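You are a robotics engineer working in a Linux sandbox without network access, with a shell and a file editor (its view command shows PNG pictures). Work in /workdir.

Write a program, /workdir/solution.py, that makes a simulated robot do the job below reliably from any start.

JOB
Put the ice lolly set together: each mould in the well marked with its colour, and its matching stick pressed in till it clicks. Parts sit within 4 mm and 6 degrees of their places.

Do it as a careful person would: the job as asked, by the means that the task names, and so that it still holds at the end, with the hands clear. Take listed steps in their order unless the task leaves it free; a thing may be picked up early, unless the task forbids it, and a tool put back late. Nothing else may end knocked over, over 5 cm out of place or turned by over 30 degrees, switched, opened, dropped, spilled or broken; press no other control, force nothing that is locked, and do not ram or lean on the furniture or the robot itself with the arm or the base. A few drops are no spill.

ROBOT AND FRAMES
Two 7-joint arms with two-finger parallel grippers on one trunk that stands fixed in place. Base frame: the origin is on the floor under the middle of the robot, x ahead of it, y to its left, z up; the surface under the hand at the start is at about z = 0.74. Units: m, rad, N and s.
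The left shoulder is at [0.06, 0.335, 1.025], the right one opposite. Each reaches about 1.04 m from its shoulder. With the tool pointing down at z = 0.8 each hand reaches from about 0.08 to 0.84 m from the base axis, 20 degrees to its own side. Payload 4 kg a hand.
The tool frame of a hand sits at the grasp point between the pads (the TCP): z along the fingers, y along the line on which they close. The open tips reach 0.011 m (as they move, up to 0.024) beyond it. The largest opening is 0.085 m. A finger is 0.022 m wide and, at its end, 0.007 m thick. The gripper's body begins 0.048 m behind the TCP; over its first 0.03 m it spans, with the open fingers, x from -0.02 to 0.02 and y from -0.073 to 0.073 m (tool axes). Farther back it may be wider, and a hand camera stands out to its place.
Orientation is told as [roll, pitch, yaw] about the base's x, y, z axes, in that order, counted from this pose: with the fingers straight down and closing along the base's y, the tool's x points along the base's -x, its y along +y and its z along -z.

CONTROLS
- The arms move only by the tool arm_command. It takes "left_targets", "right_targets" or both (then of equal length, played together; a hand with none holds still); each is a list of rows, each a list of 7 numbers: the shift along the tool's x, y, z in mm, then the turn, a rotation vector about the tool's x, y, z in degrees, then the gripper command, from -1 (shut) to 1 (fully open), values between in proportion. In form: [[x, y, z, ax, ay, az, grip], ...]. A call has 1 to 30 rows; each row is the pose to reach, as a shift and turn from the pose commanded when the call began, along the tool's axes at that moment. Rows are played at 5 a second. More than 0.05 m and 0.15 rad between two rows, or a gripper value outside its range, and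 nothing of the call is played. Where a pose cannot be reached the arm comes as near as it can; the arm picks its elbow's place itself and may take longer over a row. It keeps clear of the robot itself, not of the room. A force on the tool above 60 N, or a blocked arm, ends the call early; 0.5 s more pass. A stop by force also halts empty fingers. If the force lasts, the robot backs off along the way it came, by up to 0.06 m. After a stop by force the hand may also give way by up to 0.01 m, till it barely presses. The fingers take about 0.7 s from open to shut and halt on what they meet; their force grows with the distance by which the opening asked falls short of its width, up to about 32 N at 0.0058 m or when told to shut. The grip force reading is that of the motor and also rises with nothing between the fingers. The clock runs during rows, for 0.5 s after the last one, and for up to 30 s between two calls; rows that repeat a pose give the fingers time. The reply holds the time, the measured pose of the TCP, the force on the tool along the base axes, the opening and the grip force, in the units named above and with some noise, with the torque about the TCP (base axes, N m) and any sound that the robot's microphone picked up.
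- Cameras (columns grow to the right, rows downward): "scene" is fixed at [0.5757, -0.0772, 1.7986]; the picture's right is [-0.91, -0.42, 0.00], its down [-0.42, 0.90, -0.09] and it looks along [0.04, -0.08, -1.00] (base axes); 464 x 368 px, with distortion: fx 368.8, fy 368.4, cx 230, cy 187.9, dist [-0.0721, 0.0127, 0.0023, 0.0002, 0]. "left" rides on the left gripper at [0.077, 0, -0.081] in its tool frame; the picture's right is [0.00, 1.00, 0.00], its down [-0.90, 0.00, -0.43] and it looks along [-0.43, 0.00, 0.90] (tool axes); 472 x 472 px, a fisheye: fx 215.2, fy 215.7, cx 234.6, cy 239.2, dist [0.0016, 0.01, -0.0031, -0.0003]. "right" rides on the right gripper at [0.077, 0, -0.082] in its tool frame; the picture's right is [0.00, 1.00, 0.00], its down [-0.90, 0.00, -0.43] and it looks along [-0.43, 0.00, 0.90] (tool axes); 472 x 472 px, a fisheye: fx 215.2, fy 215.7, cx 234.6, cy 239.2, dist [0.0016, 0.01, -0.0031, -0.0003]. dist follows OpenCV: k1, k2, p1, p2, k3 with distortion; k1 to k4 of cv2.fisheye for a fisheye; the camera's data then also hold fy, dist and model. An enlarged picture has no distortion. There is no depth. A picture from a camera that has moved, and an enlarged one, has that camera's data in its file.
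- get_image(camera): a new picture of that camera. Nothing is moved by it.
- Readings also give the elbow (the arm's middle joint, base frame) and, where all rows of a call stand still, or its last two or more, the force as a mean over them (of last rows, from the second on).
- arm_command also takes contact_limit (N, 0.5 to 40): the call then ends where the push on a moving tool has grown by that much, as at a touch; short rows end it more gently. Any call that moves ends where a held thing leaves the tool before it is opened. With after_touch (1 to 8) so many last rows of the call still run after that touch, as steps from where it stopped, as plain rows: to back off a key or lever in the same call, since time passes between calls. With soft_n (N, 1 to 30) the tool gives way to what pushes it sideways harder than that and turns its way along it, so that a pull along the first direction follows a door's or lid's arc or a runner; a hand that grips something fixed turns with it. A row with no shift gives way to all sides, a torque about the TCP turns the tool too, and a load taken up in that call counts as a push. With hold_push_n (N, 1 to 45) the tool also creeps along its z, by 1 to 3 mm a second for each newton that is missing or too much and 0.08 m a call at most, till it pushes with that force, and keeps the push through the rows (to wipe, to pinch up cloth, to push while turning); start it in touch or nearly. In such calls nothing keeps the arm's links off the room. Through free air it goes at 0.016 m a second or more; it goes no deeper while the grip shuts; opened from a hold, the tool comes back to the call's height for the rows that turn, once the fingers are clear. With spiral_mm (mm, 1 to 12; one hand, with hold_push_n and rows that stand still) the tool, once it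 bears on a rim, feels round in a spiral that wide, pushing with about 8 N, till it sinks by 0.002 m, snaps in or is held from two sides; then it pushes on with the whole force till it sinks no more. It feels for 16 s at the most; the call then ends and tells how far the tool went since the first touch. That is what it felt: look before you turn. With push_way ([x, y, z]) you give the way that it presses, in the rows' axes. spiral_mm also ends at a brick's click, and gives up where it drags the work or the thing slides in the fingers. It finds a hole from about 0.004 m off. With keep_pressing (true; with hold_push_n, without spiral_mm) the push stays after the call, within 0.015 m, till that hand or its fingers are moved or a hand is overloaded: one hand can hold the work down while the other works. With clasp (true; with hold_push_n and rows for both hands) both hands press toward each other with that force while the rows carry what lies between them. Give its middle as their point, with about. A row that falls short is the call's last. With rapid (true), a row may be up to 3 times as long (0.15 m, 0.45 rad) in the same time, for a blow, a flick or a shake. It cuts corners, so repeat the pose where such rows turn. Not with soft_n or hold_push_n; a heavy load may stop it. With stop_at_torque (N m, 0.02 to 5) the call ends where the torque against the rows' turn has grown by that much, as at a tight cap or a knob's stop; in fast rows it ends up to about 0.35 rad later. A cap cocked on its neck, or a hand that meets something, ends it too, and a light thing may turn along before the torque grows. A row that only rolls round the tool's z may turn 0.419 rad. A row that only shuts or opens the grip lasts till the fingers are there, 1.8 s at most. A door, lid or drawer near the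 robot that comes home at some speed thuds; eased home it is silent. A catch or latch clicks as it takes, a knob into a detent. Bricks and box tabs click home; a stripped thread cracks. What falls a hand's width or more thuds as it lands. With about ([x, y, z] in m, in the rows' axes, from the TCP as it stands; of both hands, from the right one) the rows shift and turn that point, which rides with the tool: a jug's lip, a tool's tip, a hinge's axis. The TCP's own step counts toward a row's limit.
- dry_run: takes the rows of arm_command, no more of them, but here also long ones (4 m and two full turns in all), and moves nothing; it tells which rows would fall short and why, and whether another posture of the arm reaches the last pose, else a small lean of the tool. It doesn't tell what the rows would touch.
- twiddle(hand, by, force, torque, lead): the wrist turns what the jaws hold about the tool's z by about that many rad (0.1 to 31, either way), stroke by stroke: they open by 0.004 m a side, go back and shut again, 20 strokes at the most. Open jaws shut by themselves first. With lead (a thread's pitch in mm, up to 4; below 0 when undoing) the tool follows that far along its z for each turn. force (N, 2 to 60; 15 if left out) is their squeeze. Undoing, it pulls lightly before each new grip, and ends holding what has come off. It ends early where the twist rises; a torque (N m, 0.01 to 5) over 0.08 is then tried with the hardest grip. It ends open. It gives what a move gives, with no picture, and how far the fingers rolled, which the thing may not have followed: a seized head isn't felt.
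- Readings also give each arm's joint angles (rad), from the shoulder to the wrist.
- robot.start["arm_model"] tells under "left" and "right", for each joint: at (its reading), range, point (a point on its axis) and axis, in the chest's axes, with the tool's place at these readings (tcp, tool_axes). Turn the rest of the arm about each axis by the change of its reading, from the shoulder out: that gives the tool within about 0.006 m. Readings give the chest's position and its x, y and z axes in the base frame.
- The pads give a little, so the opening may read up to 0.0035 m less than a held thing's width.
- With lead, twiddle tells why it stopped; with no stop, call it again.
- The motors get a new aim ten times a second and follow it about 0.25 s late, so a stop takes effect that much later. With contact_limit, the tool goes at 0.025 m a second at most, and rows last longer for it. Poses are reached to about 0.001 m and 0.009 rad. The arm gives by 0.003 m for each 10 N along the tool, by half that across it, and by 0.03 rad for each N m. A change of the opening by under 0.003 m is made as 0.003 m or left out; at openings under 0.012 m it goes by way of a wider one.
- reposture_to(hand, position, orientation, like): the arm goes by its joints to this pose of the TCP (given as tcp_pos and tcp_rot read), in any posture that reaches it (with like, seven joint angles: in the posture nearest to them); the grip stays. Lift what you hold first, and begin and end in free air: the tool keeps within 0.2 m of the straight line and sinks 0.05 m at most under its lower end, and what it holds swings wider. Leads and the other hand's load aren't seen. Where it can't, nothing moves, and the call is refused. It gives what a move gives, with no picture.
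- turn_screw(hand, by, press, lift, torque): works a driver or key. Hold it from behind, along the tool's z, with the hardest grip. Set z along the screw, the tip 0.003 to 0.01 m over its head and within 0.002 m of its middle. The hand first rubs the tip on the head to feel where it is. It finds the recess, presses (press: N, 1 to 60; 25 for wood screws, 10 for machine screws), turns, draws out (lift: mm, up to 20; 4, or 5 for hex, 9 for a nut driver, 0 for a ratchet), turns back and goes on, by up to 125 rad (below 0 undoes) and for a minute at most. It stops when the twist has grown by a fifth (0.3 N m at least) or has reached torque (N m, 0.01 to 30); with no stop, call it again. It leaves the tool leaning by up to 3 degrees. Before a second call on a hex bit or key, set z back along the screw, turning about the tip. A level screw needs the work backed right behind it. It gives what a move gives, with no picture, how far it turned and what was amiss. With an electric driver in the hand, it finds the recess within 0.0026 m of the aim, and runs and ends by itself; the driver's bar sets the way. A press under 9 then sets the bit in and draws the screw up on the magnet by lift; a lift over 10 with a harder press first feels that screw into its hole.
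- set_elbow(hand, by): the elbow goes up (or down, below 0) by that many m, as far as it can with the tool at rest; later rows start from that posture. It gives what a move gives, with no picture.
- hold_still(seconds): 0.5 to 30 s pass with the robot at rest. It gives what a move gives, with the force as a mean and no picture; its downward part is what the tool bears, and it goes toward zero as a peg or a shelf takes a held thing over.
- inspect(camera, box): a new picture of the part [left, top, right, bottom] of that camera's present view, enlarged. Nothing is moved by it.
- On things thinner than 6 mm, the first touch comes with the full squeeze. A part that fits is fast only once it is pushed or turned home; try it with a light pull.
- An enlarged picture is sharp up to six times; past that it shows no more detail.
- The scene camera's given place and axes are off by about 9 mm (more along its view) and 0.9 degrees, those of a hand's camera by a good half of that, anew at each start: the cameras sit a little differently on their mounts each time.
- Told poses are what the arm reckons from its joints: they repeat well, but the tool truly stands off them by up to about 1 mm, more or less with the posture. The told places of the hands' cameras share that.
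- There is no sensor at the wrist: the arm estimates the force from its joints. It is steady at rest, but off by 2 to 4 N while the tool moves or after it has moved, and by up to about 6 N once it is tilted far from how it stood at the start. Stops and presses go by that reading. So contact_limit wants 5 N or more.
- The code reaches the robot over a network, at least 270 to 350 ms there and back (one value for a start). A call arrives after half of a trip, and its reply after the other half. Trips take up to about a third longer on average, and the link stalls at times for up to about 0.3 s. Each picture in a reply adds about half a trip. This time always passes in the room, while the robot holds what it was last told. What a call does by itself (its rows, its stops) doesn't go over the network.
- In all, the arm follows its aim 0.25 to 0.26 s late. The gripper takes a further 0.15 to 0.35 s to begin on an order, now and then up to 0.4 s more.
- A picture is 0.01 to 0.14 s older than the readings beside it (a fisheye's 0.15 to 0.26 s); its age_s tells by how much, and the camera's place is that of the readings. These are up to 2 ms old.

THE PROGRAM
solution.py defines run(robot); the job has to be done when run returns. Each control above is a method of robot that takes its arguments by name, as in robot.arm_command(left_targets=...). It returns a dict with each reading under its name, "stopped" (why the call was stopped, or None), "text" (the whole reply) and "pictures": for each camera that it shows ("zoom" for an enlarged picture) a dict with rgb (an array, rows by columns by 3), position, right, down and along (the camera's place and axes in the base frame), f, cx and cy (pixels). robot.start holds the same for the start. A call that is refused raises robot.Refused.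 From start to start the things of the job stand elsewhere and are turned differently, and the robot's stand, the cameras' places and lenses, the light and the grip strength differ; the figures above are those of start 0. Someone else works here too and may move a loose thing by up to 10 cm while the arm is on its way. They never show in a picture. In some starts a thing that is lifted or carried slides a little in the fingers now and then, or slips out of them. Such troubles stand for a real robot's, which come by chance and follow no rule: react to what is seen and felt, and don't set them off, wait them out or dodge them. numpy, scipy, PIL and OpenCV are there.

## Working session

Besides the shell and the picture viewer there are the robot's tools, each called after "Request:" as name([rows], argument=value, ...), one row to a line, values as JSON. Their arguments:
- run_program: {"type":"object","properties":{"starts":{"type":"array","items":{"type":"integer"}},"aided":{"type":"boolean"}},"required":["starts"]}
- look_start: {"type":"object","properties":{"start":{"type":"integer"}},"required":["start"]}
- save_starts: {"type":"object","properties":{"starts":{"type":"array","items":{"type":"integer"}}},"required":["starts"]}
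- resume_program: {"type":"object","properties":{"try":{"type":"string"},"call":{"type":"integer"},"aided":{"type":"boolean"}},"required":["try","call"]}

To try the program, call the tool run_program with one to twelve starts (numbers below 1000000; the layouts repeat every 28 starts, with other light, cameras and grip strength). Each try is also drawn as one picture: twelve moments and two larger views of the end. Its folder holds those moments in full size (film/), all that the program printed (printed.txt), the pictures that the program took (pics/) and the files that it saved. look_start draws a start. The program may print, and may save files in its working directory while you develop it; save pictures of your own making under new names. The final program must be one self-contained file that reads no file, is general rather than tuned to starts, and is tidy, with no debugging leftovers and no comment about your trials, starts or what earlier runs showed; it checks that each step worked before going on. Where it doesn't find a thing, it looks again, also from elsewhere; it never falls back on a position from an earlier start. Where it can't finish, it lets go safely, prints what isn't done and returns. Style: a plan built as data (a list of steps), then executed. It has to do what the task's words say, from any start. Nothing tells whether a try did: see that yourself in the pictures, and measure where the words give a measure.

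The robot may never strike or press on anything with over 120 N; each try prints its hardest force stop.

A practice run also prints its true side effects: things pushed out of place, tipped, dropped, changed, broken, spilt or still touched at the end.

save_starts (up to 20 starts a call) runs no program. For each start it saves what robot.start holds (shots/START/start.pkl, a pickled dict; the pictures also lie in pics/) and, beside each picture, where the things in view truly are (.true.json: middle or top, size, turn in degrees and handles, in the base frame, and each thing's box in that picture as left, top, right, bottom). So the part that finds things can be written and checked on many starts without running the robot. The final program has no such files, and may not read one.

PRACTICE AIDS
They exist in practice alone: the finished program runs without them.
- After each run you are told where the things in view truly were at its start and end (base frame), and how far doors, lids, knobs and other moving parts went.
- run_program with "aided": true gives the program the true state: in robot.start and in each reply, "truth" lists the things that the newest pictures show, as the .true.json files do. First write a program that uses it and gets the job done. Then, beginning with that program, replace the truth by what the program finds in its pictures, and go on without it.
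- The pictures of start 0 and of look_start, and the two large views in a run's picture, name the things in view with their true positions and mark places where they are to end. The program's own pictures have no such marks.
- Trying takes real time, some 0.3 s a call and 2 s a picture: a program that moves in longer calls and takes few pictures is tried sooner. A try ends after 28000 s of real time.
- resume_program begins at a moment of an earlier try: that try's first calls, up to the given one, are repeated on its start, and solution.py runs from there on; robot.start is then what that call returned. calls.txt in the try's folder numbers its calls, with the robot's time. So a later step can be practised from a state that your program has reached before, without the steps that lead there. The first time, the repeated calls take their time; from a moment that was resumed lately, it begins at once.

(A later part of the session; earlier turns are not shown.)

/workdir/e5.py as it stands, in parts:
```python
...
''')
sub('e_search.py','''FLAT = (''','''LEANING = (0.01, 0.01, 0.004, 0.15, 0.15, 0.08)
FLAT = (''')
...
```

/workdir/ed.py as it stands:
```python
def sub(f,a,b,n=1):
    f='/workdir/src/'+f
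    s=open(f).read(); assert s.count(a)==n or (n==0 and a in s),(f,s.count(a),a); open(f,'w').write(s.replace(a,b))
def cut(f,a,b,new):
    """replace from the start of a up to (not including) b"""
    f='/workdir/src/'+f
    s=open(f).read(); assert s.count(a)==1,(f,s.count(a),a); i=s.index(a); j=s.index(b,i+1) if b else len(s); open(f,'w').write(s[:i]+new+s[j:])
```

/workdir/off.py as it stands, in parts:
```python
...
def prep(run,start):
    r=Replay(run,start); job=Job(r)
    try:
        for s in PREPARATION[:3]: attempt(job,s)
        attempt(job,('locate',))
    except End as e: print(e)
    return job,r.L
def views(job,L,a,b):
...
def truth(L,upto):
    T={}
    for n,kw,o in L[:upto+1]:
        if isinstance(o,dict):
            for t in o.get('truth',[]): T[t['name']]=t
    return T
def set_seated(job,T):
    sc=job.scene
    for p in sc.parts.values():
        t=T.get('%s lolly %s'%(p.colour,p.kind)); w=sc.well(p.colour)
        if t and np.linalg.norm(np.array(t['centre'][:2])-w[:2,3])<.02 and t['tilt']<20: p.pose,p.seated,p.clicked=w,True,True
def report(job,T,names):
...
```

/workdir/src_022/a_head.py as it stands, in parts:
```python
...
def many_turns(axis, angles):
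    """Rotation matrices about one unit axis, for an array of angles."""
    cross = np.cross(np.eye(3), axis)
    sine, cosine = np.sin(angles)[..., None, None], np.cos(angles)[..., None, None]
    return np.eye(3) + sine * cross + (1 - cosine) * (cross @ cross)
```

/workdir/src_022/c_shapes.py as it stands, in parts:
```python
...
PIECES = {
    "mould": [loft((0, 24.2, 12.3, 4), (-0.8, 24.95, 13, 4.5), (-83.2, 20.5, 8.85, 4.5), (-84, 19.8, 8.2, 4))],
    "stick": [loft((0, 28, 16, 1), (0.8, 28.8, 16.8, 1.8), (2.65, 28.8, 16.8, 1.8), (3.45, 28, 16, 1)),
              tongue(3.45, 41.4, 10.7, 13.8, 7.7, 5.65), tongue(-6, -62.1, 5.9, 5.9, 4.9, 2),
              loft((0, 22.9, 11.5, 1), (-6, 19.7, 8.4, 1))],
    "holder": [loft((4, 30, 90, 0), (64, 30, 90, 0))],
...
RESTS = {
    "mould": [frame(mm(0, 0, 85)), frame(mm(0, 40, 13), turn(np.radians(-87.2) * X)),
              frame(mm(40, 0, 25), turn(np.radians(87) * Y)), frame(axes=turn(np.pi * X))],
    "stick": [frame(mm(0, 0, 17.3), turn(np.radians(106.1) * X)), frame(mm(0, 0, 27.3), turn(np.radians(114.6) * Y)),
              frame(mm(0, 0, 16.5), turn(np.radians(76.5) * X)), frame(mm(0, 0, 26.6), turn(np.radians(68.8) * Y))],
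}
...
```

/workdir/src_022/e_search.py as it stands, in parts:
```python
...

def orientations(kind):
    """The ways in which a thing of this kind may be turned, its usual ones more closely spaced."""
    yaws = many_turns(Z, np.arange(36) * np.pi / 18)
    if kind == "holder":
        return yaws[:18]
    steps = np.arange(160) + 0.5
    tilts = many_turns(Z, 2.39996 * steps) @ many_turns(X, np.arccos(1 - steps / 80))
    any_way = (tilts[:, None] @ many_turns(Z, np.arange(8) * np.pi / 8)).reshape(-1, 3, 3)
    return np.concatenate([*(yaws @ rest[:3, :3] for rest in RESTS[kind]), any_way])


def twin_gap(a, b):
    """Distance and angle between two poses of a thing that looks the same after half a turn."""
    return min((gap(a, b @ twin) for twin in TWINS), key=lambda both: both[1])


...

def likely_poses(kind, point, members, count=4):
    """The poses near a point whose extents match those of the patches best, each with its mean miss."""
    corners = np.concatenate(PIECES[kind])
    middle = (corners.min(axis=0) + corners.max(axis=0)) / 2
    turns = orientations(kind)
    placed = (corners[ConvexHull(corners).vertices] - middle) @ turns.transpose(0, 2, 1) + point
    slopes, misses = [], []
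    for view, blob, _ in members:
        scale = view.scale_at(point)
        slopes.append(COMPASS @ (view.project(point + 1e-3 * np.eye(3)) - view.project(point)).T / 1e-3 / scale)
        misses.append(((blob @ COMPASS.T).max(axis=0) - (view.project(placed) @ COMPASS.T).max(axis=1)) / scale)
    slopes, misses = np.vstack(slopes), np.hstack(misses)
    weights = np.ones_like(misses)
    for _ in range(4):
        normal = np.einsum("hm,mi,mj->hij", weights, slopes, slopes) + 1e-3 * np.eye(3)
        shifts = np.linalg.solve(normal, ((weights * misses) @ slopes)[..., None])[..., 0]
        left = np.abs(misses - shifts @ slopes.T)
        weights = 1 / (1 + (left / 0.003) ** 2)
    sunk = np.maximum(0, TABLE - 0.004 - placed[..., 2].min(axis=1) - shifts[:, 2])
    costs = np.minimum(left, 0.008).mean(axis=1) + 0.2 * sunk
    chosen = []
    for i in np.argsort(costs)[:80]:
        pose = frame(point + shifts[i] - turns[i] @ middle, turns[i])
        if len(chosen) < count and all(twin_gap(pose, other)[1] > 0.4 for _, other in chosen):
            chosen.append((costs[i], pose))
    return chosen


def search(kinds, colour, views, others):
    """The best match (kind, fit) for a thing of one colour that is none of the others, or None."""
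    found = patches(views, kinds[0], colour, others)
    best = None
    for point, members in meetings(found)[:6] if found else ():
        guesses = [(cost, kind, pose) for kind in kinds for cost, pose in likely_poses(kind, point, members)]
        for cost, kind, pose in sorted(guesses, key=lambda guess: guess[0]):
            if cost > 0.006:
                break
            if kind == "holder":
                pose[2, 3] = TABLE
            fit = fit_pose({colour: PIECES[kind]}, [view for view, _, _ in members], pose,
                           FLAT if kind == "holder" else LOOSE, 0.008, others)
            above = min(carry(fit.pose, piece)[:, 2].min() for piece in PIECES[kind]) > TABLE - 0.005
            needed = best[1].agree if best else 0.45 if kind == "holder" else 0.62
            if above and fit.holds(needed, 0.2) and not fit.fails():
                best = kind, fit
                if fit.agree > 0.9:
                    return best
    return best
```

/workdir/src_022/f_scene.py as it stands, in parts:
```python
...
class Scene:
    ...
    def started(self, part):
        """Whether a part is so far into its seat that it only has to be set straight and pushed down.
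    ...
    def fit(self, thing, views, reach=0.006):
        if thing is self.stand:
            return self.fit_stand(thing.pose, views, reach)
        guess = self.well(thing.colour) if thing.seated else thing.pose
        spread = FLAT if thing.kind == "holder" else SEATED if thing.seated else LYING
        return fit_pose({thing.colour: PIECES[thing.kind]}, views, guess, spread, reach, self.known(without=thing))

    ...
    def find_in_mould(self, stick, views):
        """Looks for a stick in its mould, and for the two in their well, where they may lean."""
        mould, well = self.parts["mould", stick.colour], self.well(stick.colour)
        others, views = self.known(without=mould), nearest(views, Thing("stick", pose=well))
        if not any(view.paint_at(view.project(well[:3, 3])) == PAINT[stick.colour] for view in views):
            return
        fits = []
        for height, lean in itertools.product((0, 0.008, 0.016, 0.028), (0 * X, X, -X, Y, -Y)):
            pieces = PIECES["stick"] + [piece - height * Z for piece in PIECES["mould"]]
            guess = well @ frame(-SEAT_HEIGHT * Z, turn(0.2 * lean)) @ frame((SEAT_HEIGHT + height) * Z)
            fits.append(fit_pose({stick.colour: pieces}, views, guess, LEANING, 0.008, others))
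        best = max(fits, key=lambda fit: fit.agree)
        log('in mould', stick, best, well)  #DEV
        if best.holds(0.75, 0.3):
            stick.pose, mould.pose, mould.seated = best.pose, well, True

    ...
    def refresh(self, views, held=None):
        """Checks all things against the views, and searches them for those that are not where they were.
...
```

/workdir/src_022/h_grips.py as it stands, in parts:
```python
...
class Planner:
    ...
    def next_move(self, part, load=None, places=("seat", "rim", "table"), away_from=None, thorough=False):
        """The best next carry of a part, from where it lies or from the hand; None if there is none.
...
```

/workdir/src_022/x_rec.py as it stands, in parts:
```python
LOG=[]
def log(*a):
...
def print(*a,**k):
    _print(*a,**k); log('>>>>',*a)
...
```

View /workdir/v/a.png

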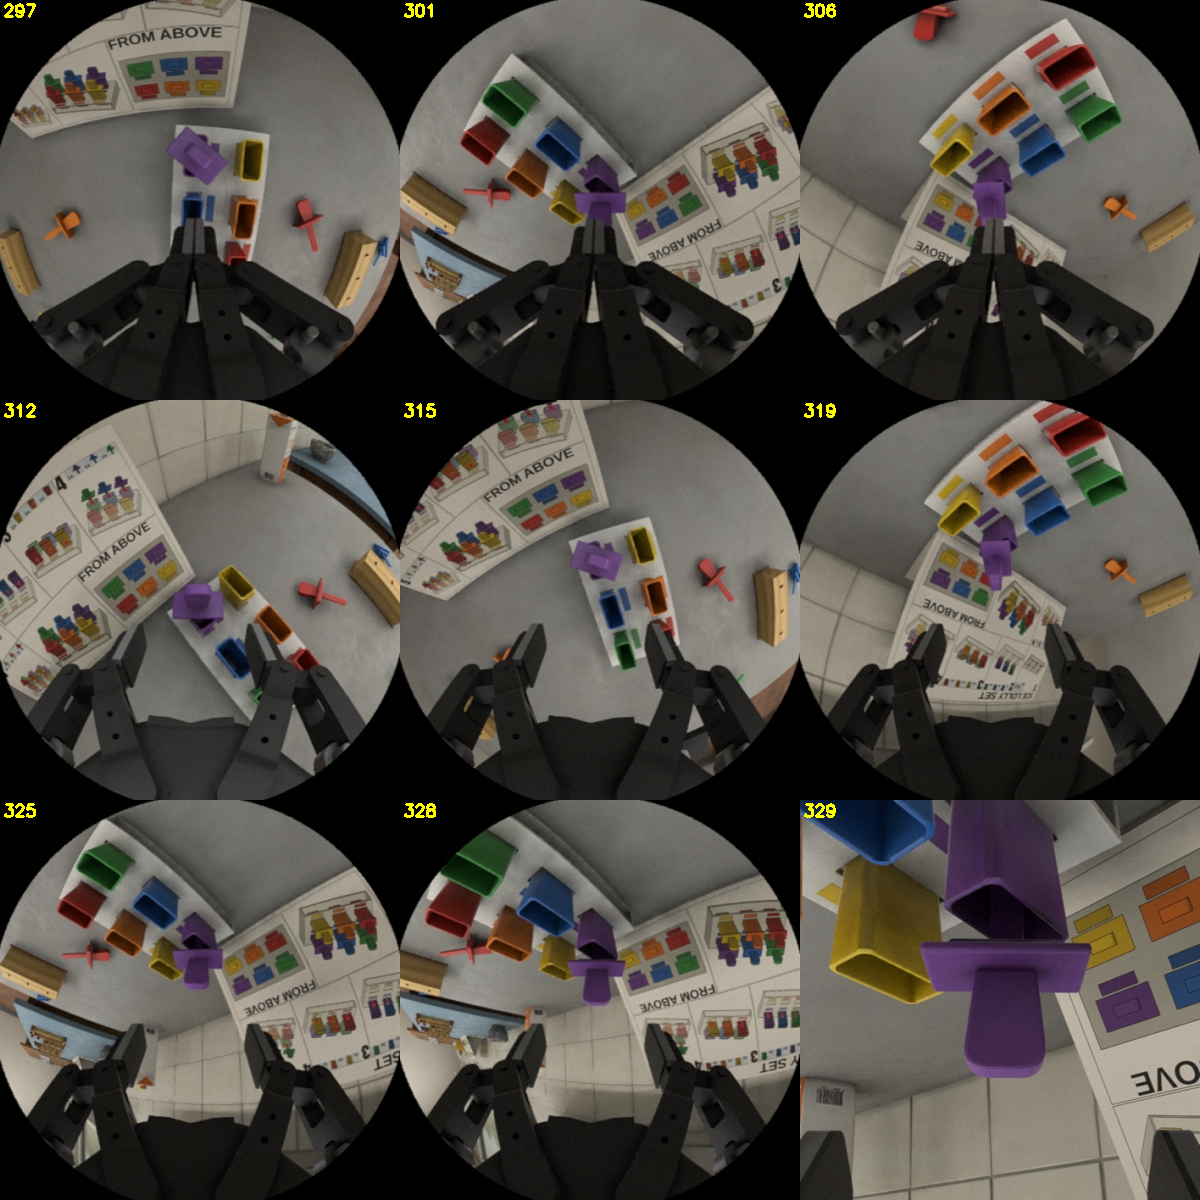

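```bash
cd /workdir && cat src/d_view.py
```

```text
# ---------------------------------------------------------------- pictures

HUES = {"red": (-15, 13), "orange": (13, 30.5), "wood": (30.5, 42), "yellow": (42, 62),
        "green": (95, 155), "blue": (200, 235), "purple": (255, 300)}
PAINT = {name: i + 1 for i, name in enumerate(HUES)}
GREY, UNSURE = 0, len(HUES) + 1


def grey_balance(rgb, guess=None):
    """Channel gains that make the table top grey."""
    pixels = cv2.blur(rgb.astype(np.float32), (5, 5))[::4, ::4].reshape(-1, 3)
    pixels = pixels[(pixels.min(axis=1) > 55) & (pixels.max(axis=1) < 235)]
    tint = np.ones(3) if guess is None else guess
    shares = pixels / pixels.mean(axis=1, keepdims=True)
    for width in (0.2, 0.1, 0.04) if guess is None else (0.04,):
        near = shares[np.abs(shares - tint).max(axis=1) < width]
        if len(near) > 300:
            tint = np.median(near, axis=0)
    return tint


def camera_pose(picture):
    axes = np.array([picture["right"], picture["down"], picture["along"]], float).T
    return frame(picture["position"], turn(turn_vector(axes)))


class View:
    """One picture with its camera, and each pixel sorted by colour."""

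    def __init__(self, picture, camera, tint, mount=np.eye(4)):
        self.camera = camera
        self.told = camera_pose(picture)
        self.pose = self.told @ mount
        self.focus = np.array([picture["f"], picture.get("fy", picture["f"])])
        self.middle = np.array([picture["cx"], picture["cy"]])
        self.model, self.dist = picture.get("model"), picture.get("dist")
        self.blinds = []
        self.rgb = picture["rgb"].astype(np.float32) / grey_balance(picture["rgb"], tint).astype(np.float32)
        hue, saturation, value = cv2.split(cv2.cvtColor(cv2.GaussianBlur(self.rgb, (0, 0), 0.8), cv2.COLOR_RGB2HSV))
        hue = (hue + 40) % 360 - 40
        self.value = value
        self.paint = np.where((saturation < 0.17) & (value > 50), GREY, UNSURE).astype(np.uint8)
        self.tone = np.zeros_like(self.paint)
        for name, (low, high) in HUES.items():
            self.tone[(saturation * value > 6) & (hue >= low) & (hue < high)] = PAINT[name]
        coloured = (self.tone > 0) & (saturation > np.where(hue < 70, 0.39, 0.27)) & (saturation * value > 9)
        self.paint[coloured] = self.tone[coloured]
        self.saturation = saturation

    def project(self, points, pose=None):
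        pose = self.pose if pose is None else pose
        local = (points - pose[:3, 3]) @ pose[:3, :3]
        if self.model == "fisheye":
            radius = np.maximum(np.hypot(local[..., 0], local[..., 1]), 1e-9)
            angle = np.arctan2(radius, local[..., 2])
            bent = angle * np.polyval([*self.dist[::-1], 1], np.minimum(angle, 1.3) ** 2)
            return local[..., :2] * (bent / radius)[..., None] * self.focus + self.middle
        flat = local[..., :2] / np.maximum(local[..., 2:], 1e-4)
        if self.dist is not None:
            k1, k2, p1, p2, k3 = self.dist
            x, y = flat[..., 0], flat[..., 1]
            r2 = np.minimum(x * x + y * y, 1.6)
            gain = 1 + r2 * (k1 + r2 * (k2 + r2 * k3))
            flat = np.stack([x * gain + 2 * p1 * x * y + p2 * (r2 + 2 * x * x),
                             y * gain + 2 * p2 * x * y + p1 * (r2 + 2 * y * y)], axis=-1)
        return flat * self.focus + self.middle

    def rays(self, pixels):
        flat = (np.asarray(pixels, float).reshape(-1, 2) - self.middle) / self.focus
        if self.model == "fisheye":
            bent = np.linalg.norm(flat, axis=1, keepdims=True)
            angle = bent
            for _ in range(4):
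                angle = bent / np.polyval([*self.dist[::-1], 1], np.minimum(angle, 1.3) ** 2)
            local = np.c_[unit(flat) * np.sin(angle), np.cos(angle)]
        else:
            if self.dist is not None:
                flat = cv2.undistortPoints(flat[:, None], np.eye(3), np.array(self.dist, float))[:, 0]
            local = unit(np.c_[flat, np.ones(len(flat))])
        return local @ self.pose[:3, :3].T

    def at_height(self, pixels, height):
        rays = self.rays(pixels)
        return self.pose[:3, 3] + rays * (height - self.pose[2, 3]) / np.minimum(rays[:, 2:], -1e-3)

    def inside(self, pixels, border=1):
        size = np.array(self.paint.shape[::-1])
        fits = np.all((pixels >= border) & (pixels <= size - 1 - border), axis=-1)
        if self.model == "fisheye":
            fits &= np.linalg.norm(pixels - self.middle, axis=-1) < size[0] / 2 - 4 - border
        return fits

    def index(self, pixels):
        spots = np.clip(np.rint(pixels), 0, np.array(self.paint.shape[::-1]) - 1).astype(int)
        return spots[..., 1], spots[..., 0]

    def paint_at(self, pixels):
        return np.where(self.inside(pixels), self.paint[self.index(pixels)], UNSURE)

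    def strength(self, colour, pixels):
        index = self.index(pixels)
        return np.where(self.tone[index] == PAINT[colour], self.saturation[index], 0)

    def scale_at(self, point):
        """Pixels to a metre at a point."""
        return self.focus[0] / np.linalg.norm(point - self.pose[:3, 3])

    def covered_by(self, pieces):
        """The pixels that some convex pieces cover, with a little rim."""
        mask = np.zeros_like(self.paint)
        for piece in pieces:
            corners = cv2.convexHull(np.rint(np.clip(self.project(piece), -2000, 2000)).astype(np.int32))
            cv2.fillConvexPoly(mask, corners, 1)
            cv2.polylines(mask, [corners], True, 1, int(3 + 0.002 * self.scale_at(piece[0])))
        return mask > 0

    def blobs(self, colour, least=12, without=()):
        """The pixel lists of the patches of one colour, but for what some convex pieces account for."""
        mask = cv2.medianBlur(((self.paint == PAINT[colour]) & ~self.covered_by(without)).astype(np.uint8), 3)
        count, index, stats, _ = cv2.connectedComponentsWithStats(mask)
        return [np.argwhere(index == i)[:, ::-1].astype(float) for i in range(1, count) if stats[i, 4] >= least]


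def hidden(eye, points, boxes, margin=0.0):
    """Which points lie behind or inside one of the boxes (pose, half size), seen from the eye."""
    if not boxes:
        return np.zeros(len(points), bool)
    poses, halves = stacked(boxes)
    halves = halves[:, None] + margin
    start = (eye - poses[:, None, :3, 3]) @ poses[:, :3, :3]
    way = (points - eye) @ poses[:, :3, :3]
    way[np.abs(way) < 1e-9] = 1e-9
    one, other = (-halves - start) / way, (halves - start) / way
    enter, leave = np.minimum(one, other).max(axis=2), np.maximum(one, other).min(axis=2)
    return ((enter < leave) & (enter < 1) & (enter > 0)).any(axis=0)


def outline(pieces, eye, spacing, twins=()):
    """Points on the silhouette of convex pieces, and the outward direction at each.

    Twins are other pieces of the same colour, against which no edge shows."""
    ahead = unit(np.mean([piece.mean(axis=0) for piece in pieces], axis=0) - eye)
    across = unit(np.cross(ahead, X if abs(ahead[0]) < 0.8 else Y))
    axes = np.array([across, np.cross(ahead, across), ahead])

    def flatten(points):
        local = (points - eye) @ axes.T
        return local[:, :2] / np.maximum(local[:, 2:], 1e-3)

    rims = []
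    for piece in [*pieces, *twins]:
        rims.append(piece[cv2.convexHull(flatten(piece).astype(np.float32), returnPoints=False)[:, 0]])
    points, outward, owner = [], [], []
    for i, rim in enumerate(rims[:len(pieces)]):
        sides = np.roll(rim, -1, axis=0) - rim
        normals = np.cross(sides, unit(rim - eye))
        lengths = np.linalg.norm(normals, axis=1)
        ends = np.cumsum(lengths)
        marks = np.arange(spacing / 2, ends[-1], spacing)
        side = np.searchsorted(ends, marks)
        points.append(rim[side] + sides[side] * (1 - (ends[side] - marks) / lengths[side])[:, None])
        outward.append(unit(normals[side]))
        owner.append(np.full(len(side), i))
    points, outward, owner = np.concatenate(points), np.concatenate(outward), np.concatenate(owner)
    free = np.ones(len(points), bool)
    probes = flatten(points + 0.0012 * outward)
    for i, rim in enumerate(rims):
        corners = flatten(rim)
        sides, offsets = np.roll(corners, -1, axis=0) - corners, probes[:, None] - corners
        covered = (sides[:, 0] * offsets[..., 1] - sides[:, 1] * offsets[..., 0] > 0).all(axis=1)
        free &= ~covered | (owner == i)
    return points[free], outward[free]


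def find_edges(view, colour, points, outward, reach):
    """Where the colour really ends near each outline point: which were found, image normals, pixels."""
    pixels = view.project(points)
    normals = unit(view.project(points + 1e-4 * outward) - pixels)
    steps = np.arange(-np.ceil(reach) - 3, np.ceil(reach) + 4)
    own = view.strength(colour, pixels[:, None] + steps[:, None] * normals[:, None])
    before, after = (own[:, :-5] + own[:, 1:-4]) / 2, (own[:, 4:-1] + own[:, 5:]) / 2
    half = (before + after) / 2
    ends = (before > 0.16) & (after < 0.45 * before) & (own[:, 2:-3] >= half) & (own[:, 3:-2] < half)
    places = steps[2:-3] + 0.5
    rough = pixels + places[np.argmin(np.where(ends, np.abs(places), 1e9), axis=1)][:, None] * normals
    fine = np.arange(-3.5, 3.01, 0.5)
    spots = (rough[:, None] + fine[:, None] * normals[:, None]).astype(np.float32)
    profile = cv2.remap(view.rgb, spots[..., 0], spots[..., 1], cv2.INTER_LINEAR)
    profile -= 0.85 * profile.mean(axis=2, keepdims=True)
    inner, outer = profile[:, :2].mean(axis=1), profile[:, -2:].mean(axis=1)
    contrast = np.maximum(np.sum((inner - outer) ** 2, axis=1), 1e-6)
    share = np.einsum("nsc,nc->ns", profile - outer[:, None], inner - outer) / contrast[:, None]
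    edge = fine[0] - 0.25 + 0.5 * np.clip(2 * share - 0.5, 0, 1).sum(axis=1)
    found = ends.any(axis=1) & (contrast > 100) & view.inside(rough, 4)
    return found, normals, rough + edge[:, None] * normals
```

```bash
cd /workdir && cat > /tmp/e.py <<'EOF'
from ed import *
cut('e_search.py','def orientations(kind):','def twin_gap','''def aspects(kind):
    """What may show of a thing, as its corners and the ways it may then be turned, the usual ones closely spaced.

    Of a stick that stands in a mould, only the cap and the handle show."""
    yaws = many_turns(Z, np.arange(36) * np.pi / 18)
    if kind == "holder":
        return [(PIECES[kind][0], yaws[:18])]
    steps = np.arange(160) + 0.5
    tilts = many_turns(Z, 2.39996 * steps) @ many_turns(X, np.arccos(1 - steps / 80))
    any_way = (tilts[:, None] @ many_turns(Z, np.arange(8) * np.pi / 8)).reshape(-1, 3, 3)
    whole = np.concatenate(PIECES[kind]), np.concatenate([*(yaws @ rest[:3, :3] for rest in RESTS[kind]), any_way])
    return [whole, (np.concatenate(PIECES[kind][:2]), yaws[:18])] if kind == "stick" else [whole]


''')
sub('e_search.py','''def likely_poses(kind, point, members, count=4):
    """The poses near a point whose extents match those of the patches best, each with its mean miss."""
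    corners = np.concatenate(PIECES[kind])
    middle = (corners.min(axis=0) + corners.max(axis=0)) / 2
    turns = orientations(kind)
''','''def likely_poses(corners, turns, point, members, count=4):
    """The poses near a point at which some corners match the patches' extents best, each with its mean miss."""
    middle = (corners.min(axis=0) + corners.max(axis=0)) / 2
''')
sub('e_search.py','''        guesses = [(cost, kind, pose) for kind in kinds for cost, pose in likely_poses(kind, point, members)]
''','''        guesses = [(cost, kind, pose) for kind in kinds for aspect in aspects(kind)
                   for cost, pose in likely_poses(*aspect, point, members)]
''')
EOF
cat ed.py; python3 - <<'EOF'
import sys; sys.path.insert(0,'/workdir')
exec(open('/tmp/e.py').read())
EOF
sed -n 8,30p src/e_search.py
cat > t23.py <<'EOF'
from off import *
for run,start,a,b,col in [(22,540375,294,306,'purple'),(22,540375,313,325,'purple'),(22,540375,365,377,'purple'),(22,540375,419,431,'purple')]:
    job,L=prep(run,start); T=truth(L,b); set_seated(job,T); sc=job.scene
    p=sc.parts['stick',col]; p.pose,p.seated,p.clicked=None,False,False
    V=views(job,L,a,b); del LOG[:]; t=time.process_time(); sc.refresh(V); print(start,len(V),'%.1fs'%(time.process_time()-t),[l for l in LOG if 'in mould' in l]); report(job,T,[col])
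    sc.refresh(V); report(job,T,[col]); print(sc.fit(p,V))
    for k in RESTS:
        p=sc.parts[k,col]
        if p.pose is not None and not p.seated and sc.started(p): m=job.planner.next_move(p,None,('seat',)); del LOG[:]; log('move',m, job.planner.last_cost); print(LOG)
EOF
python3 t23.py 2>&1 | cut -c1-250
```

```text
def sub(f,a,b,n=1):
    f='/workdir/src/'+f
    s=open(f).read(); assert s.count(a)==n or (n==0 and a in s),(f,s.count(a),a); open(f,'w').write(s.replace(a,b))
def cut(f,a,b,new):
    """replace from the start of a up to (not including) b"""
    f='/workdir/src/'+f
    s=open(f).read(); assert s.count(a)==1,(f,s.count(a),a); i=s.index(a); j=s.index(b,i+1) if b else len(s); open(f,'w').write(s[:i]+new+s[j:])
FLAT = (0.02, 0.02, 0.001, 0.002, 0.002, 0.2)
SEATED = (0.0025, 0.0025, 0.0008, 0.008, 0.008, 0.03)


def aspects(kind):
    """What may show of a thing, as its corners and the ways it may then be turned, the usual ones closely spaced.

    Of a stick that stands in a mould, only the cap and the handle show."""
    yaws = many_turns(Z, np.arange(36) * np.pi / 18)
    if kind == "holder":
        return [(PIECES[kind][0], yaws[:18])]
    steps = np.arange(160) + 0.5
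    tilts = many_turns(Z, 2.39996 * steps) @ many_turns(X, np.arccos(1 - steps / 80))
    any_way = (tilts[:, None] @ many_turns(Z, np.arange(8) * np.pi / 8)).reshape(-1, 3, 3)
    whole = np.concatenate(PIECES[kind]), np.concatenate([*(yaws @ rest[:3, :3] for rest in RESTS[kind]), any_way])
    return [whole, (np.concatenate(PIECES[kind][:2]), yaws[:18])] if kind == "stick" else [whole]


def twin_gap(a, b):
    """Distance and angle between two poses of a thing that looks the same after half a turn."""
    return min((gap(a, b @ twin) for twin in TWINS), key=lambda both: both[1])


540375 3 4.1s ['[0] in mould purple stick seen 0.54 agree 0.31 bare 0.30 d [-1.6 -0.5  7.4] r [ 0.2 -2.5  2.2]', '[0] in mould green stick seen 0.52 agree 0.26 bare 0.35 d [ -2.3   4.5 -10.3] r [-14.2  -5.   -3.9]']
   purple mould seated err [-0.6 -1.9  0.4] tilt 0/0
   purple stick started err [-0.8 -0.4  0. ] tilt 5/4
   purple mould seated err [-0.6 -1.9  0.4] tilt 0/0
   purple stick started err [-0.9 -0.5  0. ] tilt 4/4
Fit(pose=array([[ 0.6488, -0.7609, -0.0108,  0.8009],
       [ 0.7581,  0.6475, -0.077 , -0.3163],
       [ 0.0656,  0.0418,  0.997 ,  0.845 ],
       [ 0.    ,  0.    ,  0.    ,  1.    ]]), seen=np.float64(0.44000000100000003), agree=np.float64(0.7499999982954545), bare=np.float64(0.10454545430785123))
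['[0] move right 12/-30 seat [ 0.801 -0.315] 0.8537']
540375 3 3.5s ['[0] in mould purple stick seen 0.57 agree 0.36 bare 0.29 d [-2.5 -0.9 16.5] r [ 0.3 -2.7  3.8]', '[0] in mould green stick seen 0.49 agree 0.40 bare 0.48 d [ -2.3   4.7 -10.8] r [-13.7  -6.5  -3.2]']
   purple mould seated err [-0.4 -1.9  0.7] tilt 0/0
   purple stick started err [-1.  -0.6  0.2] tilt 5/4
   purple mould seated err [-0.4 -1.9  0.6] tilt 0/0
   purple stick started err [-1.2 -0.8  0.2] tilt 4/4
Fit(pose=array([[ 0.652 , -0.7582, -0.0121,  0.8007],
       [ 0.7554,  0.6508, -0.0769, -0.3166],
       [ 0.0662,  0.041 ,  0.997 ,  0.8452],
       [ 0.    ,  0.    ,  0.    ,  1.    ]]), seen=np.float64(0.4362995263856966), agree=np.float64(0.9570387672596703), bare=np.float64(0.0))
['[0] move right 12/-30 seat [ 0.802 -0.315] 0.8534']
540375 3 3.4s ['[0] in mould purple stick seen 0.57 agree 0.38 bare 0.28 d [-2.1 -0.8 16.4] r [ 0.6 -2.3  3.1]', '[0] in mould green stick seen 0.48 agree 0.42 bare 0.48 d [ -2.4   4.6 -10.4] r [-13.8  -6.1  -3.5]']
   purple mould seated err [-0.4 -1.8  0.4] tilt 0/0
   purple stick started err [-1.1 -0.5  0. ] tilt 5/4
   purple mould seated err [-0.4 -1.8  0.4] tilt 0/0
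   purple stick started err [-1.2 -0.7  0. ] tilt 4/4
Fit(pose=array([[ 0.6541, -0.7563, -0.0088,  0.8007],
       [ 0.7538,  0.6528, -0.0756, -0.3165],
       [ 0.0629,  0.0429,  0.9971,  0.845 ],
       [ 0.    ,  0.    ,  0.    ,  1.    ]]), seen=np.float64(0.43017675963841145), agree=np.float64(0.9708680451296987), bare=np.float64(0.0))
['[0] move right 12/-30 seat [ 0.802 -0.315] 0.8535']
540375 3 3.6s ['[0] in mould purple stick seen 0.57 agree 0.37 bare 0.28 d [-2.4 -1.  16.5] r [ 0.6 -2.4  3.4]', '[0] in mould green stick seen 0.48 agree 0.44 bare 0.48 d [ -2.3   4.7 -10.8] r [-13.2  -6.4  -3.4]']
   purple mould seated err [-0.4 -1.8  0.5] tilt 0/0
   purple stick started err [-1.  -0.5  0.2] tilt 5/4
   purple mould seated err [-0.5 -1.8  0.5] tilt 0/0
   purple stick started err [-1.2 -0.8  0.1] tilt 5/4
Fit(pose=array([[ 0.6522, -0.7579, -0.0134,  0.8007],
       [ 0.755 ,  0.6511, -0.0774, -0.3166],
       [ 0.0674,  0.0403,  0.9969,  0.8451],
       [ 0.    ,  0.    ,  0.    ,  1.    ]]), seen=np.float64(0.4304262185026826), agree=np.float64(0.9660658575807559), bare=np.float64(0.0))
['[0] move right 12/-30 seat [ 0.802 -0.315] 0.8533']
```

```bash
cd /workdir && ./build.sh && awk 'length>120{print FILENAME": "FNR": "length}' solution.py; grep -n "log(\|last_cost\|DEV\|traceback" solution.py; python3 - <<'EOF'
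import ast,re,collections
s=open('/workdir/solution.py').read(); t=ast.parse(s)
defs=[]
for n in ast.walk(t):
    if isinstance(n,(ast.FunctionDef,ast.ClassDef)): defs.append(n.name)
for n in t.body:
    if isinstance(n,ast.Assign):
        for x in ast.walk(n.targets[0]):
            if isinstance(x,ast.Name): defs.append(x.id)
    if isinstance(n,(ast.Import,ast.ImportFrom)):
        defs+=[a.asname or a.name for a in n.names]
for n in ast.walk(t):
    if isinstance(n,ast.Attribute) and isinstance(n.ctx,ast.Store): defs.append(n.attr)
for d in sorted(set(defs)):
    c=len(re.findall(r'\b'+d+r'\b',s))
    if c<2 and not d.startswith('__'): print('unused',d)
# unused args / locals
for f in ast.walk(t):
    if isinstance(f,ast.FunctionDef):
        loads={x.id for x in ast.walk(f) if isinstance(x,ast.Name) and isinstance(x.ctx,ast.Load)}
        st={x.id for x in ast.walk(f) if isinstance(x,ast.Name) and isinstance(x.ctx,ast.Store)}|{a.arg for a in f.args.args}
        u=st-loads-{'_','self'}
        if u: print(f.name,u)
EOF
cat src/b_kin.py src/e_pattern.py; cat src/x_rec.py
```

```text
2150 solution.py
solution.py: 1672: 122
unused run
unused wrap
# ---------------------------------------------------------------- arm kinematics

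class Arm:
    """Forward and inverse kinematics of one arm, for many postures at once."""

    def __init__(self, model, chest):
        points = np.array(model["point"], float) + chest
        axes = unit(np.array(model["axis"], float))
        tool = frame(np.array(model["tcp"]) + chest, np.array(model["tool_axes"], float).T)
        for i, angle in enumerate(model["at"]):
            back = turn(-angle * axes[i])
            points[i + 1:] = (points[i + 1:] - points[i]) @ back.T + points[i]
            axes[i + 1:] = axes[i + 1:] @ back.T
            tool = frame(points[i] - back @ points[i], back) @ tool
        tool[:3, :3] = turn(turn_vector(tool[:3, :3]))
        self.points, self.axes, self.tool = points, axes, tool
        self.low, self.high = np.array(model["range"], float).T
        self.signs = np.sign(axes.sum(axis=1))
        self.shoulder = points[1]
        self.upper = np.linalg.norm(points[3] - points[1])
        self.fore = np.linalg.norm(points[5] - points[3])
        self.hand = np.linalg.norm(tool[:3, 3] - points[5])

    def forward(self, q):
        """Tool poses, joint points and joint axes for postures q (n by 7)."""
        q = np.atleast_2d(q)
        spin, shift = np.tile(np.eye(3), (len(q), 1, 1)), np.zeros((len(q), 3))
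        points, axes = np.empty((len(q), 7, 3)), np.empty((len(q), 7, 3))
        for i in range(7):
            points[:, i] = spin @ self.points[i] + shift
            axes[:, i] = spin @ self.axes[i]
            spin = spin @ many_turns(self.axes[i], q[:, i])
            shift = points[:, i] - spin @ self.points[i]
        tools = np.tile(np.eye(4), (len(q), 1, 1))
        tools[:, :3, :3] = spin @ self.tool[:3, :3]
        tools[:, :3, 3] = spin @ self.tool[:3, 3] + shift
        return tools, points, axes

    def refine(self, q, goals, rounds=6):
        """Damped Newton steps from postures q to tool poses; also tells which arrived."""
        q = np.array(np.atleast_2d(q), float)
        goals = np.broadcast_to(goals, (len(q), 4, 4))
        for round_ in range(rounds + 1):
            tools, points, axes = self.forward(q)
            error = np.c_[goals[:, :3, 3] - tools[:, :3, 3],
                          turn_vector(goals[:, :3, :3] @ tools[:, :3, :3].transpose(0, 2, 1))]
            if round_ == rounds or np.abs(error).max() < 1e-4:
                return q, np.abs(error).max(axis=1) < 1e-3
            jacobian = np.concatenate([np.cross(axes, tools[:, None, :3, 3] - points), axes], axis=2)
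            square = jacobian.transpose(0, 2, 1) @ jacobian + 1e-5 * np.eye(6)
            step = (jacobian @ np.linalg.solve(square, error[..., None]))[..., 0]
            q += step / np.maximum(1, np.abs(step).max(axis=1, keepdims=True) / 0.4)

    def solve(self, goals, swivels):
        """Near postures (goals by swivels by 7) for an ideal arm; swivel 0 has the elbow on top."""
        reach = goals[:, :3, 3] - self.hand * goals[:, :3, 2] - self.shoulder
        span = np.linalg.norm(reach, axis=1)
        ahead = reach / span[:, None]
        side = unit(np.cross(Z, ahead))
        up = np.cross(ahead, side)
        bend = np.arccos(np.clip((span ** 2 - self.upper ** 2 - self.fore ** 2)
                                 / (2 * self.upper * self.fore), -1, 1))
        lift = np.arctan2(self.fore * np.sin(bend), self.upper + self.fore * np.cos(bend))[:, None, None]
        out = np.cos(swivels)[:, None] * up[:, None] + np.sin(swivels)[:, None] * side[:, None]
        along = np.cos(lift) * ahead[:, None] + np.sin(lift) * out
        hinge = np.cross(out, ahead[:, None])
        upper = np.stack([np.cross(hinge, along), hinge, along], axis=-1)
        fore = upper @ many_turns(Y, bend)[:, None]
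        wrist = fore.transpose(0, 1, 3, 2) @ (goals[:, :3, :3] @ self.tool[:3, :3].T)[:, None]

        def three_angles(m):
            return [np.arctan2(m[..., 1, 2], m[..., 0, 2]), np.arccos(np.clip(m[..., 2, 2], -1, 1)),
                    np.arctan2(m[..., 2, 1], -m[..., 2, 0])]

        bends = np.broadcast_to(bend[:, None], upper.shape[:2])
        return np.stack(three_angles(upper) + [bends] + three_angles(wrist), axis=-1) * self.signs

    def slack(self, q):
        """How far each posture is from the nearest joint end."""
        return np.minimum(q - self.low, self.high - q).min(axis=-1)


# ---------------------------------------------------------------- finding the stand and the leaflet

PLATE = np.array([mm(x, y, 40) for x in (-109, -37.5, 37.5, 109) for y in (-55, -30, 3, 36, 59)]
                 + [mm(x, 59, 40) for x in (-75, 0, 75)])
PART_PAINTS = [PAINT[colour] for colour in COLOURS]


def pattern_poses(view, sites):
    """Level poses that lay two neighbouring sites on two colour patches of the view."""
    centres = [blob.mean(axis=0) for colour in COLOURS for blob in view.blobs(colour, 6)]
    poses = []
    for one, other in itertools.combinations(sites, 2) if centres else ():
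        step = other - one
        if np.linalg.norm(step) > 0.105:
            continue
        first, second = view.at_height(centres, TABLE + one[2]), view.at_height(centres, TABLE + other[2])
        steps = second - first[:, None]
        for a, b in np.argwhere(np.abs(np.linalg.norm(steps, axis=2) / np.linalg.norm(step) - 1) < 0.09):
            axes = turn((np.arctan2(steps[a, b, 1], steps[a, b, 0]) - np.arctan2(step[1], step[0])) * Z)
            poses.append(frame((first[a] + second[b] - axes @ (one + other)) / 2, axes))
    return np.reshape(poses, (-1, 4, 4))


def pixels_of(view, poses, points):
    """Where points (any shape by 3) that ride on each of the poses appear in the view."""
    placed = np.reshape(points, (-1, 3)) @ poses[:, :3, :3].transpose(0, 2, 1) + poses[:, None, :3, 3]
    return view.project(placed).reshape(len(poses), *np.shape(points)[:-1], 2)


def find_stand(views):
    """The pose of the empty stand and the colour at each well, or None."""
    best, found = 0, None
    for view in views:
        poses = pattern_poses(view, LABELS)
        paints = view.paint_at(pixels_of(view, poses, LABELS[:, None] + np.outer([-0.012, 0, 0.012], X)))
        paints = np.where((paints == paints[..., :1]).all(axis=2), paints[..., 0], UNSURE)
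        plate = pixels_of(view, poses, PLATE)
        white = np.where(view.paint_at(plate) == GREY, view.value[view.index(plate)], 0)
        wells = view.value[view.index(pixels_of(view, poses, WELLS))]
        for i in np.flatnonzero(np.all([(paints == paint).any(axis=1) for paint in PART_PAINTS], axis=0)):
            brightest = np.percentile(white[i], 80) + 1
            plain = np.mean(white[i] > 0.88 * brightest)
            score = 4 * plain - np.mean(wells[i] > 0.92 * brightest)
            if score > best and plain > 0.8:
                best, found = score, (poses[i], [COLOURS[PART_PAINTS.index(paint)] for paint in paints[i]])
    return found


def track_stand(views, pose, spots):
    """The stand's likeliest pose round an earlier one, from spots on it (colour: points) that show their colour."""
    maps = [(view, points, cv2.distanceTransform(np.uint8(view.paint != PAINT[colour]), cv2.DIST_L2, 3))
            for view in views for colour, points in spots.items()]
    for count, step, turns, angle, blur in ((13, 0.01, 18, np.pi / 18, 0.015), (5, 0.002, 6, 0.02, 0.005)):
        shifts = np.array(list(itertools.product(np.arange(-count, count + 1) * step, repeat=2)))
        axes = many_turns(Z, np.arange(-turns, turns) * angle)
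        poses = np.tile(pose, (len(shifts), len(axes), 1, 1))
        poses[..., :2, 3] += shifts[:, None]
        poses[..., :3, :3] = axes @ pose[:3, :3]
        poses, score = poses.reshape(-1, 4, 4), 0
        for view, points, distances in maps:
            pixels = pixels_of(view, poses, points)
            near = np.maximum(0, 1 - distances[view.index(pixels)] / view.scale_at(pose[:3, 3]) / blur)
            score = score + np.mean(near * view.inside(pixels), axis=1)
        pose = poses[np.argmax(score)]
    return pose


def find_leaflet(views, colours):
    """The leaflet's pose, from its picture of the six wells, or None."""
    poses = np.concatenate([pattern_poses(view, PATCHES) for view in views])
    poses = poses[poses[:, 0, 1] > 0.8]
    spots = PATCHES[:, None] + np.outer([-0.011, 0, 0.011], X)
    wanted = np.array([PAINT[colour] for colour in colours])[:, None]
    shares = np.array([(view.paint_at(pixels_of(view, poses, spots)) == wanted).mean(axis=(1, 2)) for view in views])
    if len(poses) == 0 or shares.max() < 0.7:
        return None
    scores = (shares ** 2).sum(axis=0)
    mean = poses[scores > 0.75 * scores.max()].mean(axis=0)
    return level(*mean[:2, 3], heading(mean))


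def quad_middles(corners):
    """The centres of area of four-sided figures (n by 4 by 2), and their areas."""
    following = np.roll(corners, -1, axis=1)
    cross = corners[..., 0] * following[..., 1] - corners[..., 1] * following[..., 0]
    total = cross.sum(axis=1)
    return np.sum((corners + following) * cross[..., None], axis=1) / (3 * total[:, None]), np.abs(total) / 2


def whole_labels(view, stand, colours):
    """The labels that a view shows whole: their corners on the stand, and their middle pixels."""
    labels, middles = [], []
    for site, colour in zip(LABELS, colours):
        corners, place = view.project(carry(stand, LABEL + site)), carry(stand, site)
        area = quad_middles(corners[None])[1][0]
        for blob in view.blobs(colour) if area > 60 and view.inside(corners).all() else ():
            spots = view.at_height(blob, place[2]) - place
            near = np.linalg.norm(spots.mean(axis=0)) < 0.03
            convex = len(blob) > 0.97 * cv2.contourArea(cv2.convexHull(blob.astype(np.float32)))
            if near and convex and 0.55 < len(blob) / area < 1.45 and np.ptp(spots @ stand[:3, 0]) > 0.0345:
                labels.append(LABEL + site)
                middles.append(blob.mean(axis=0))
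    return np.array(labels), np.array(middles)


def find_mount(views, stand, colours):
    """How a camera sits on its hand, from its views of the stand's labels, and the stand's pose with it.

    Returns None if the views are too few or don't agree."""
    sightings = [(view, *whole_labels(view, stand, colours)) for view in views]
    sightings = [sighting for sighting in sightings if len(sighting[1]) >= 3]
    if len(sightings) < 3:
        return None
    spread = np.r_[[0.008] * 3, [0.015] * 3, 0.03, 0.03, 0.001, 0.001, 0.001, 0.1,
                   ([0.0004] * 3 + [0.001] * 3) * len(sightings)]

    def misses(x):
        placed, result = stand @ nudge(x[6:12]), []
        for (view, labels, middles), sway in zip(sightings, x[12:].reshape(-1, 6)):
            corners = view.project(carry(placed, labels), view.told @ nudge(sway) @ nudge(x[:6]))
            result.append((quad_middles(corners)[0] - middles).ravel())
        return np.concatenate(result)

    x = np.zeros(len(spread))
    weights = np.ones_like(misses(x))
    for _ in range(4):
        x = least_squares(lambda x: np.r_[weights * misses(x * spread), x], x).x
        weights = 1 / np.hypot(0.2, 0.7 * misses(x * spread))
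    x *= spread
    return (nudge(x[:6]), stand @ nudge(x[6:12])) if np.median(np.abs(misses(x))) < 0.6 else None


LOG=[]
def log(*a):
    out=[]; i=0; a=list(a)
    while i<len(a):
        x=a[i]
        if isinstance(x,Fit):
            D=a[i+1]; out.append('seen %.2f agree %.2f bare %.2f d %s r %s'%(x.seen,x.agree,x.bare,np.round((x.pose[:3,3]-D[:3,3])*1000,1),np.round(np.degrees(turn_vector(x.pose[:3,:3]@D[:3,:3].T)),1))); i+=1
        elif isinstance(x,Move):
            g=x.grip; out.append('%s %.0f/%.0f%s %s %s'%(x.hand,g.width*1000,np.degrees(np.arccos(-g.grasp[2,2]))*np.sign(g.grasp[2,0]+1e-9),'' if np.allclose(g.aim,g.grasp,atol=0.2) else 'skew',x.place,np.round(x.pose[:2,3],3)))
        elif isinstance(x,(float,np.floating)): out.append('%.4f'%x)
        elif isinstance(x,tuple): out.append(str(np.round(x,4)))
        else: out.append(str(x))
        i+=1
    LOG.append('[%d] '%CALLS[0]+' '.join(out))
CALLS=[0]
_print=print
def print(*a,**k):
    _print(*a,**k); log('>>>>',*a)
import pickle, time, traceback
class Recorder:
    """dev only: logs calls and replies (without pixels) for offline replay"""
    def __init__(s, robot):
        s._r=robot; s.Refused=robot.Refused; s.start=robot.start; s._log=[('start',{},s._strip(robot.start))]
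    def _strip(s,o):
        o=dict(o); o['pictures']={k:{**p,'rgb':cv2.imencode('.png',p['rgb'])[1]} for k,p in o.get('pictures',{}).items()}; return o
    def __getattr__(s,name):
        f=getattr(s._r,name)
        def call(**kw):
            CALLS[0]+=1
            try: o=f(**kw)
            except s.Refused as e:
                s._log.append((name,kw,('refused',str(e)))); raise
            s._log.append((name,kw,s._strip(o))); return o
        return call
    def _save(s): pickle.dump(s._log,open('rec.pkl','wb'))
_run=run
def run(robot):
    rec=Recorder(robot); t0=time.process_time()
    try: _run(rec)
    except Exception: traceback.print_exc(file=__import__('sys').stdout)
    finally:
        rec._save(); open('log.txt','w').write('\n'.join(LOG)+'\n'); print('calls',len(rec._log),'cpu %.0f'%(time.process_time()-t0))
```

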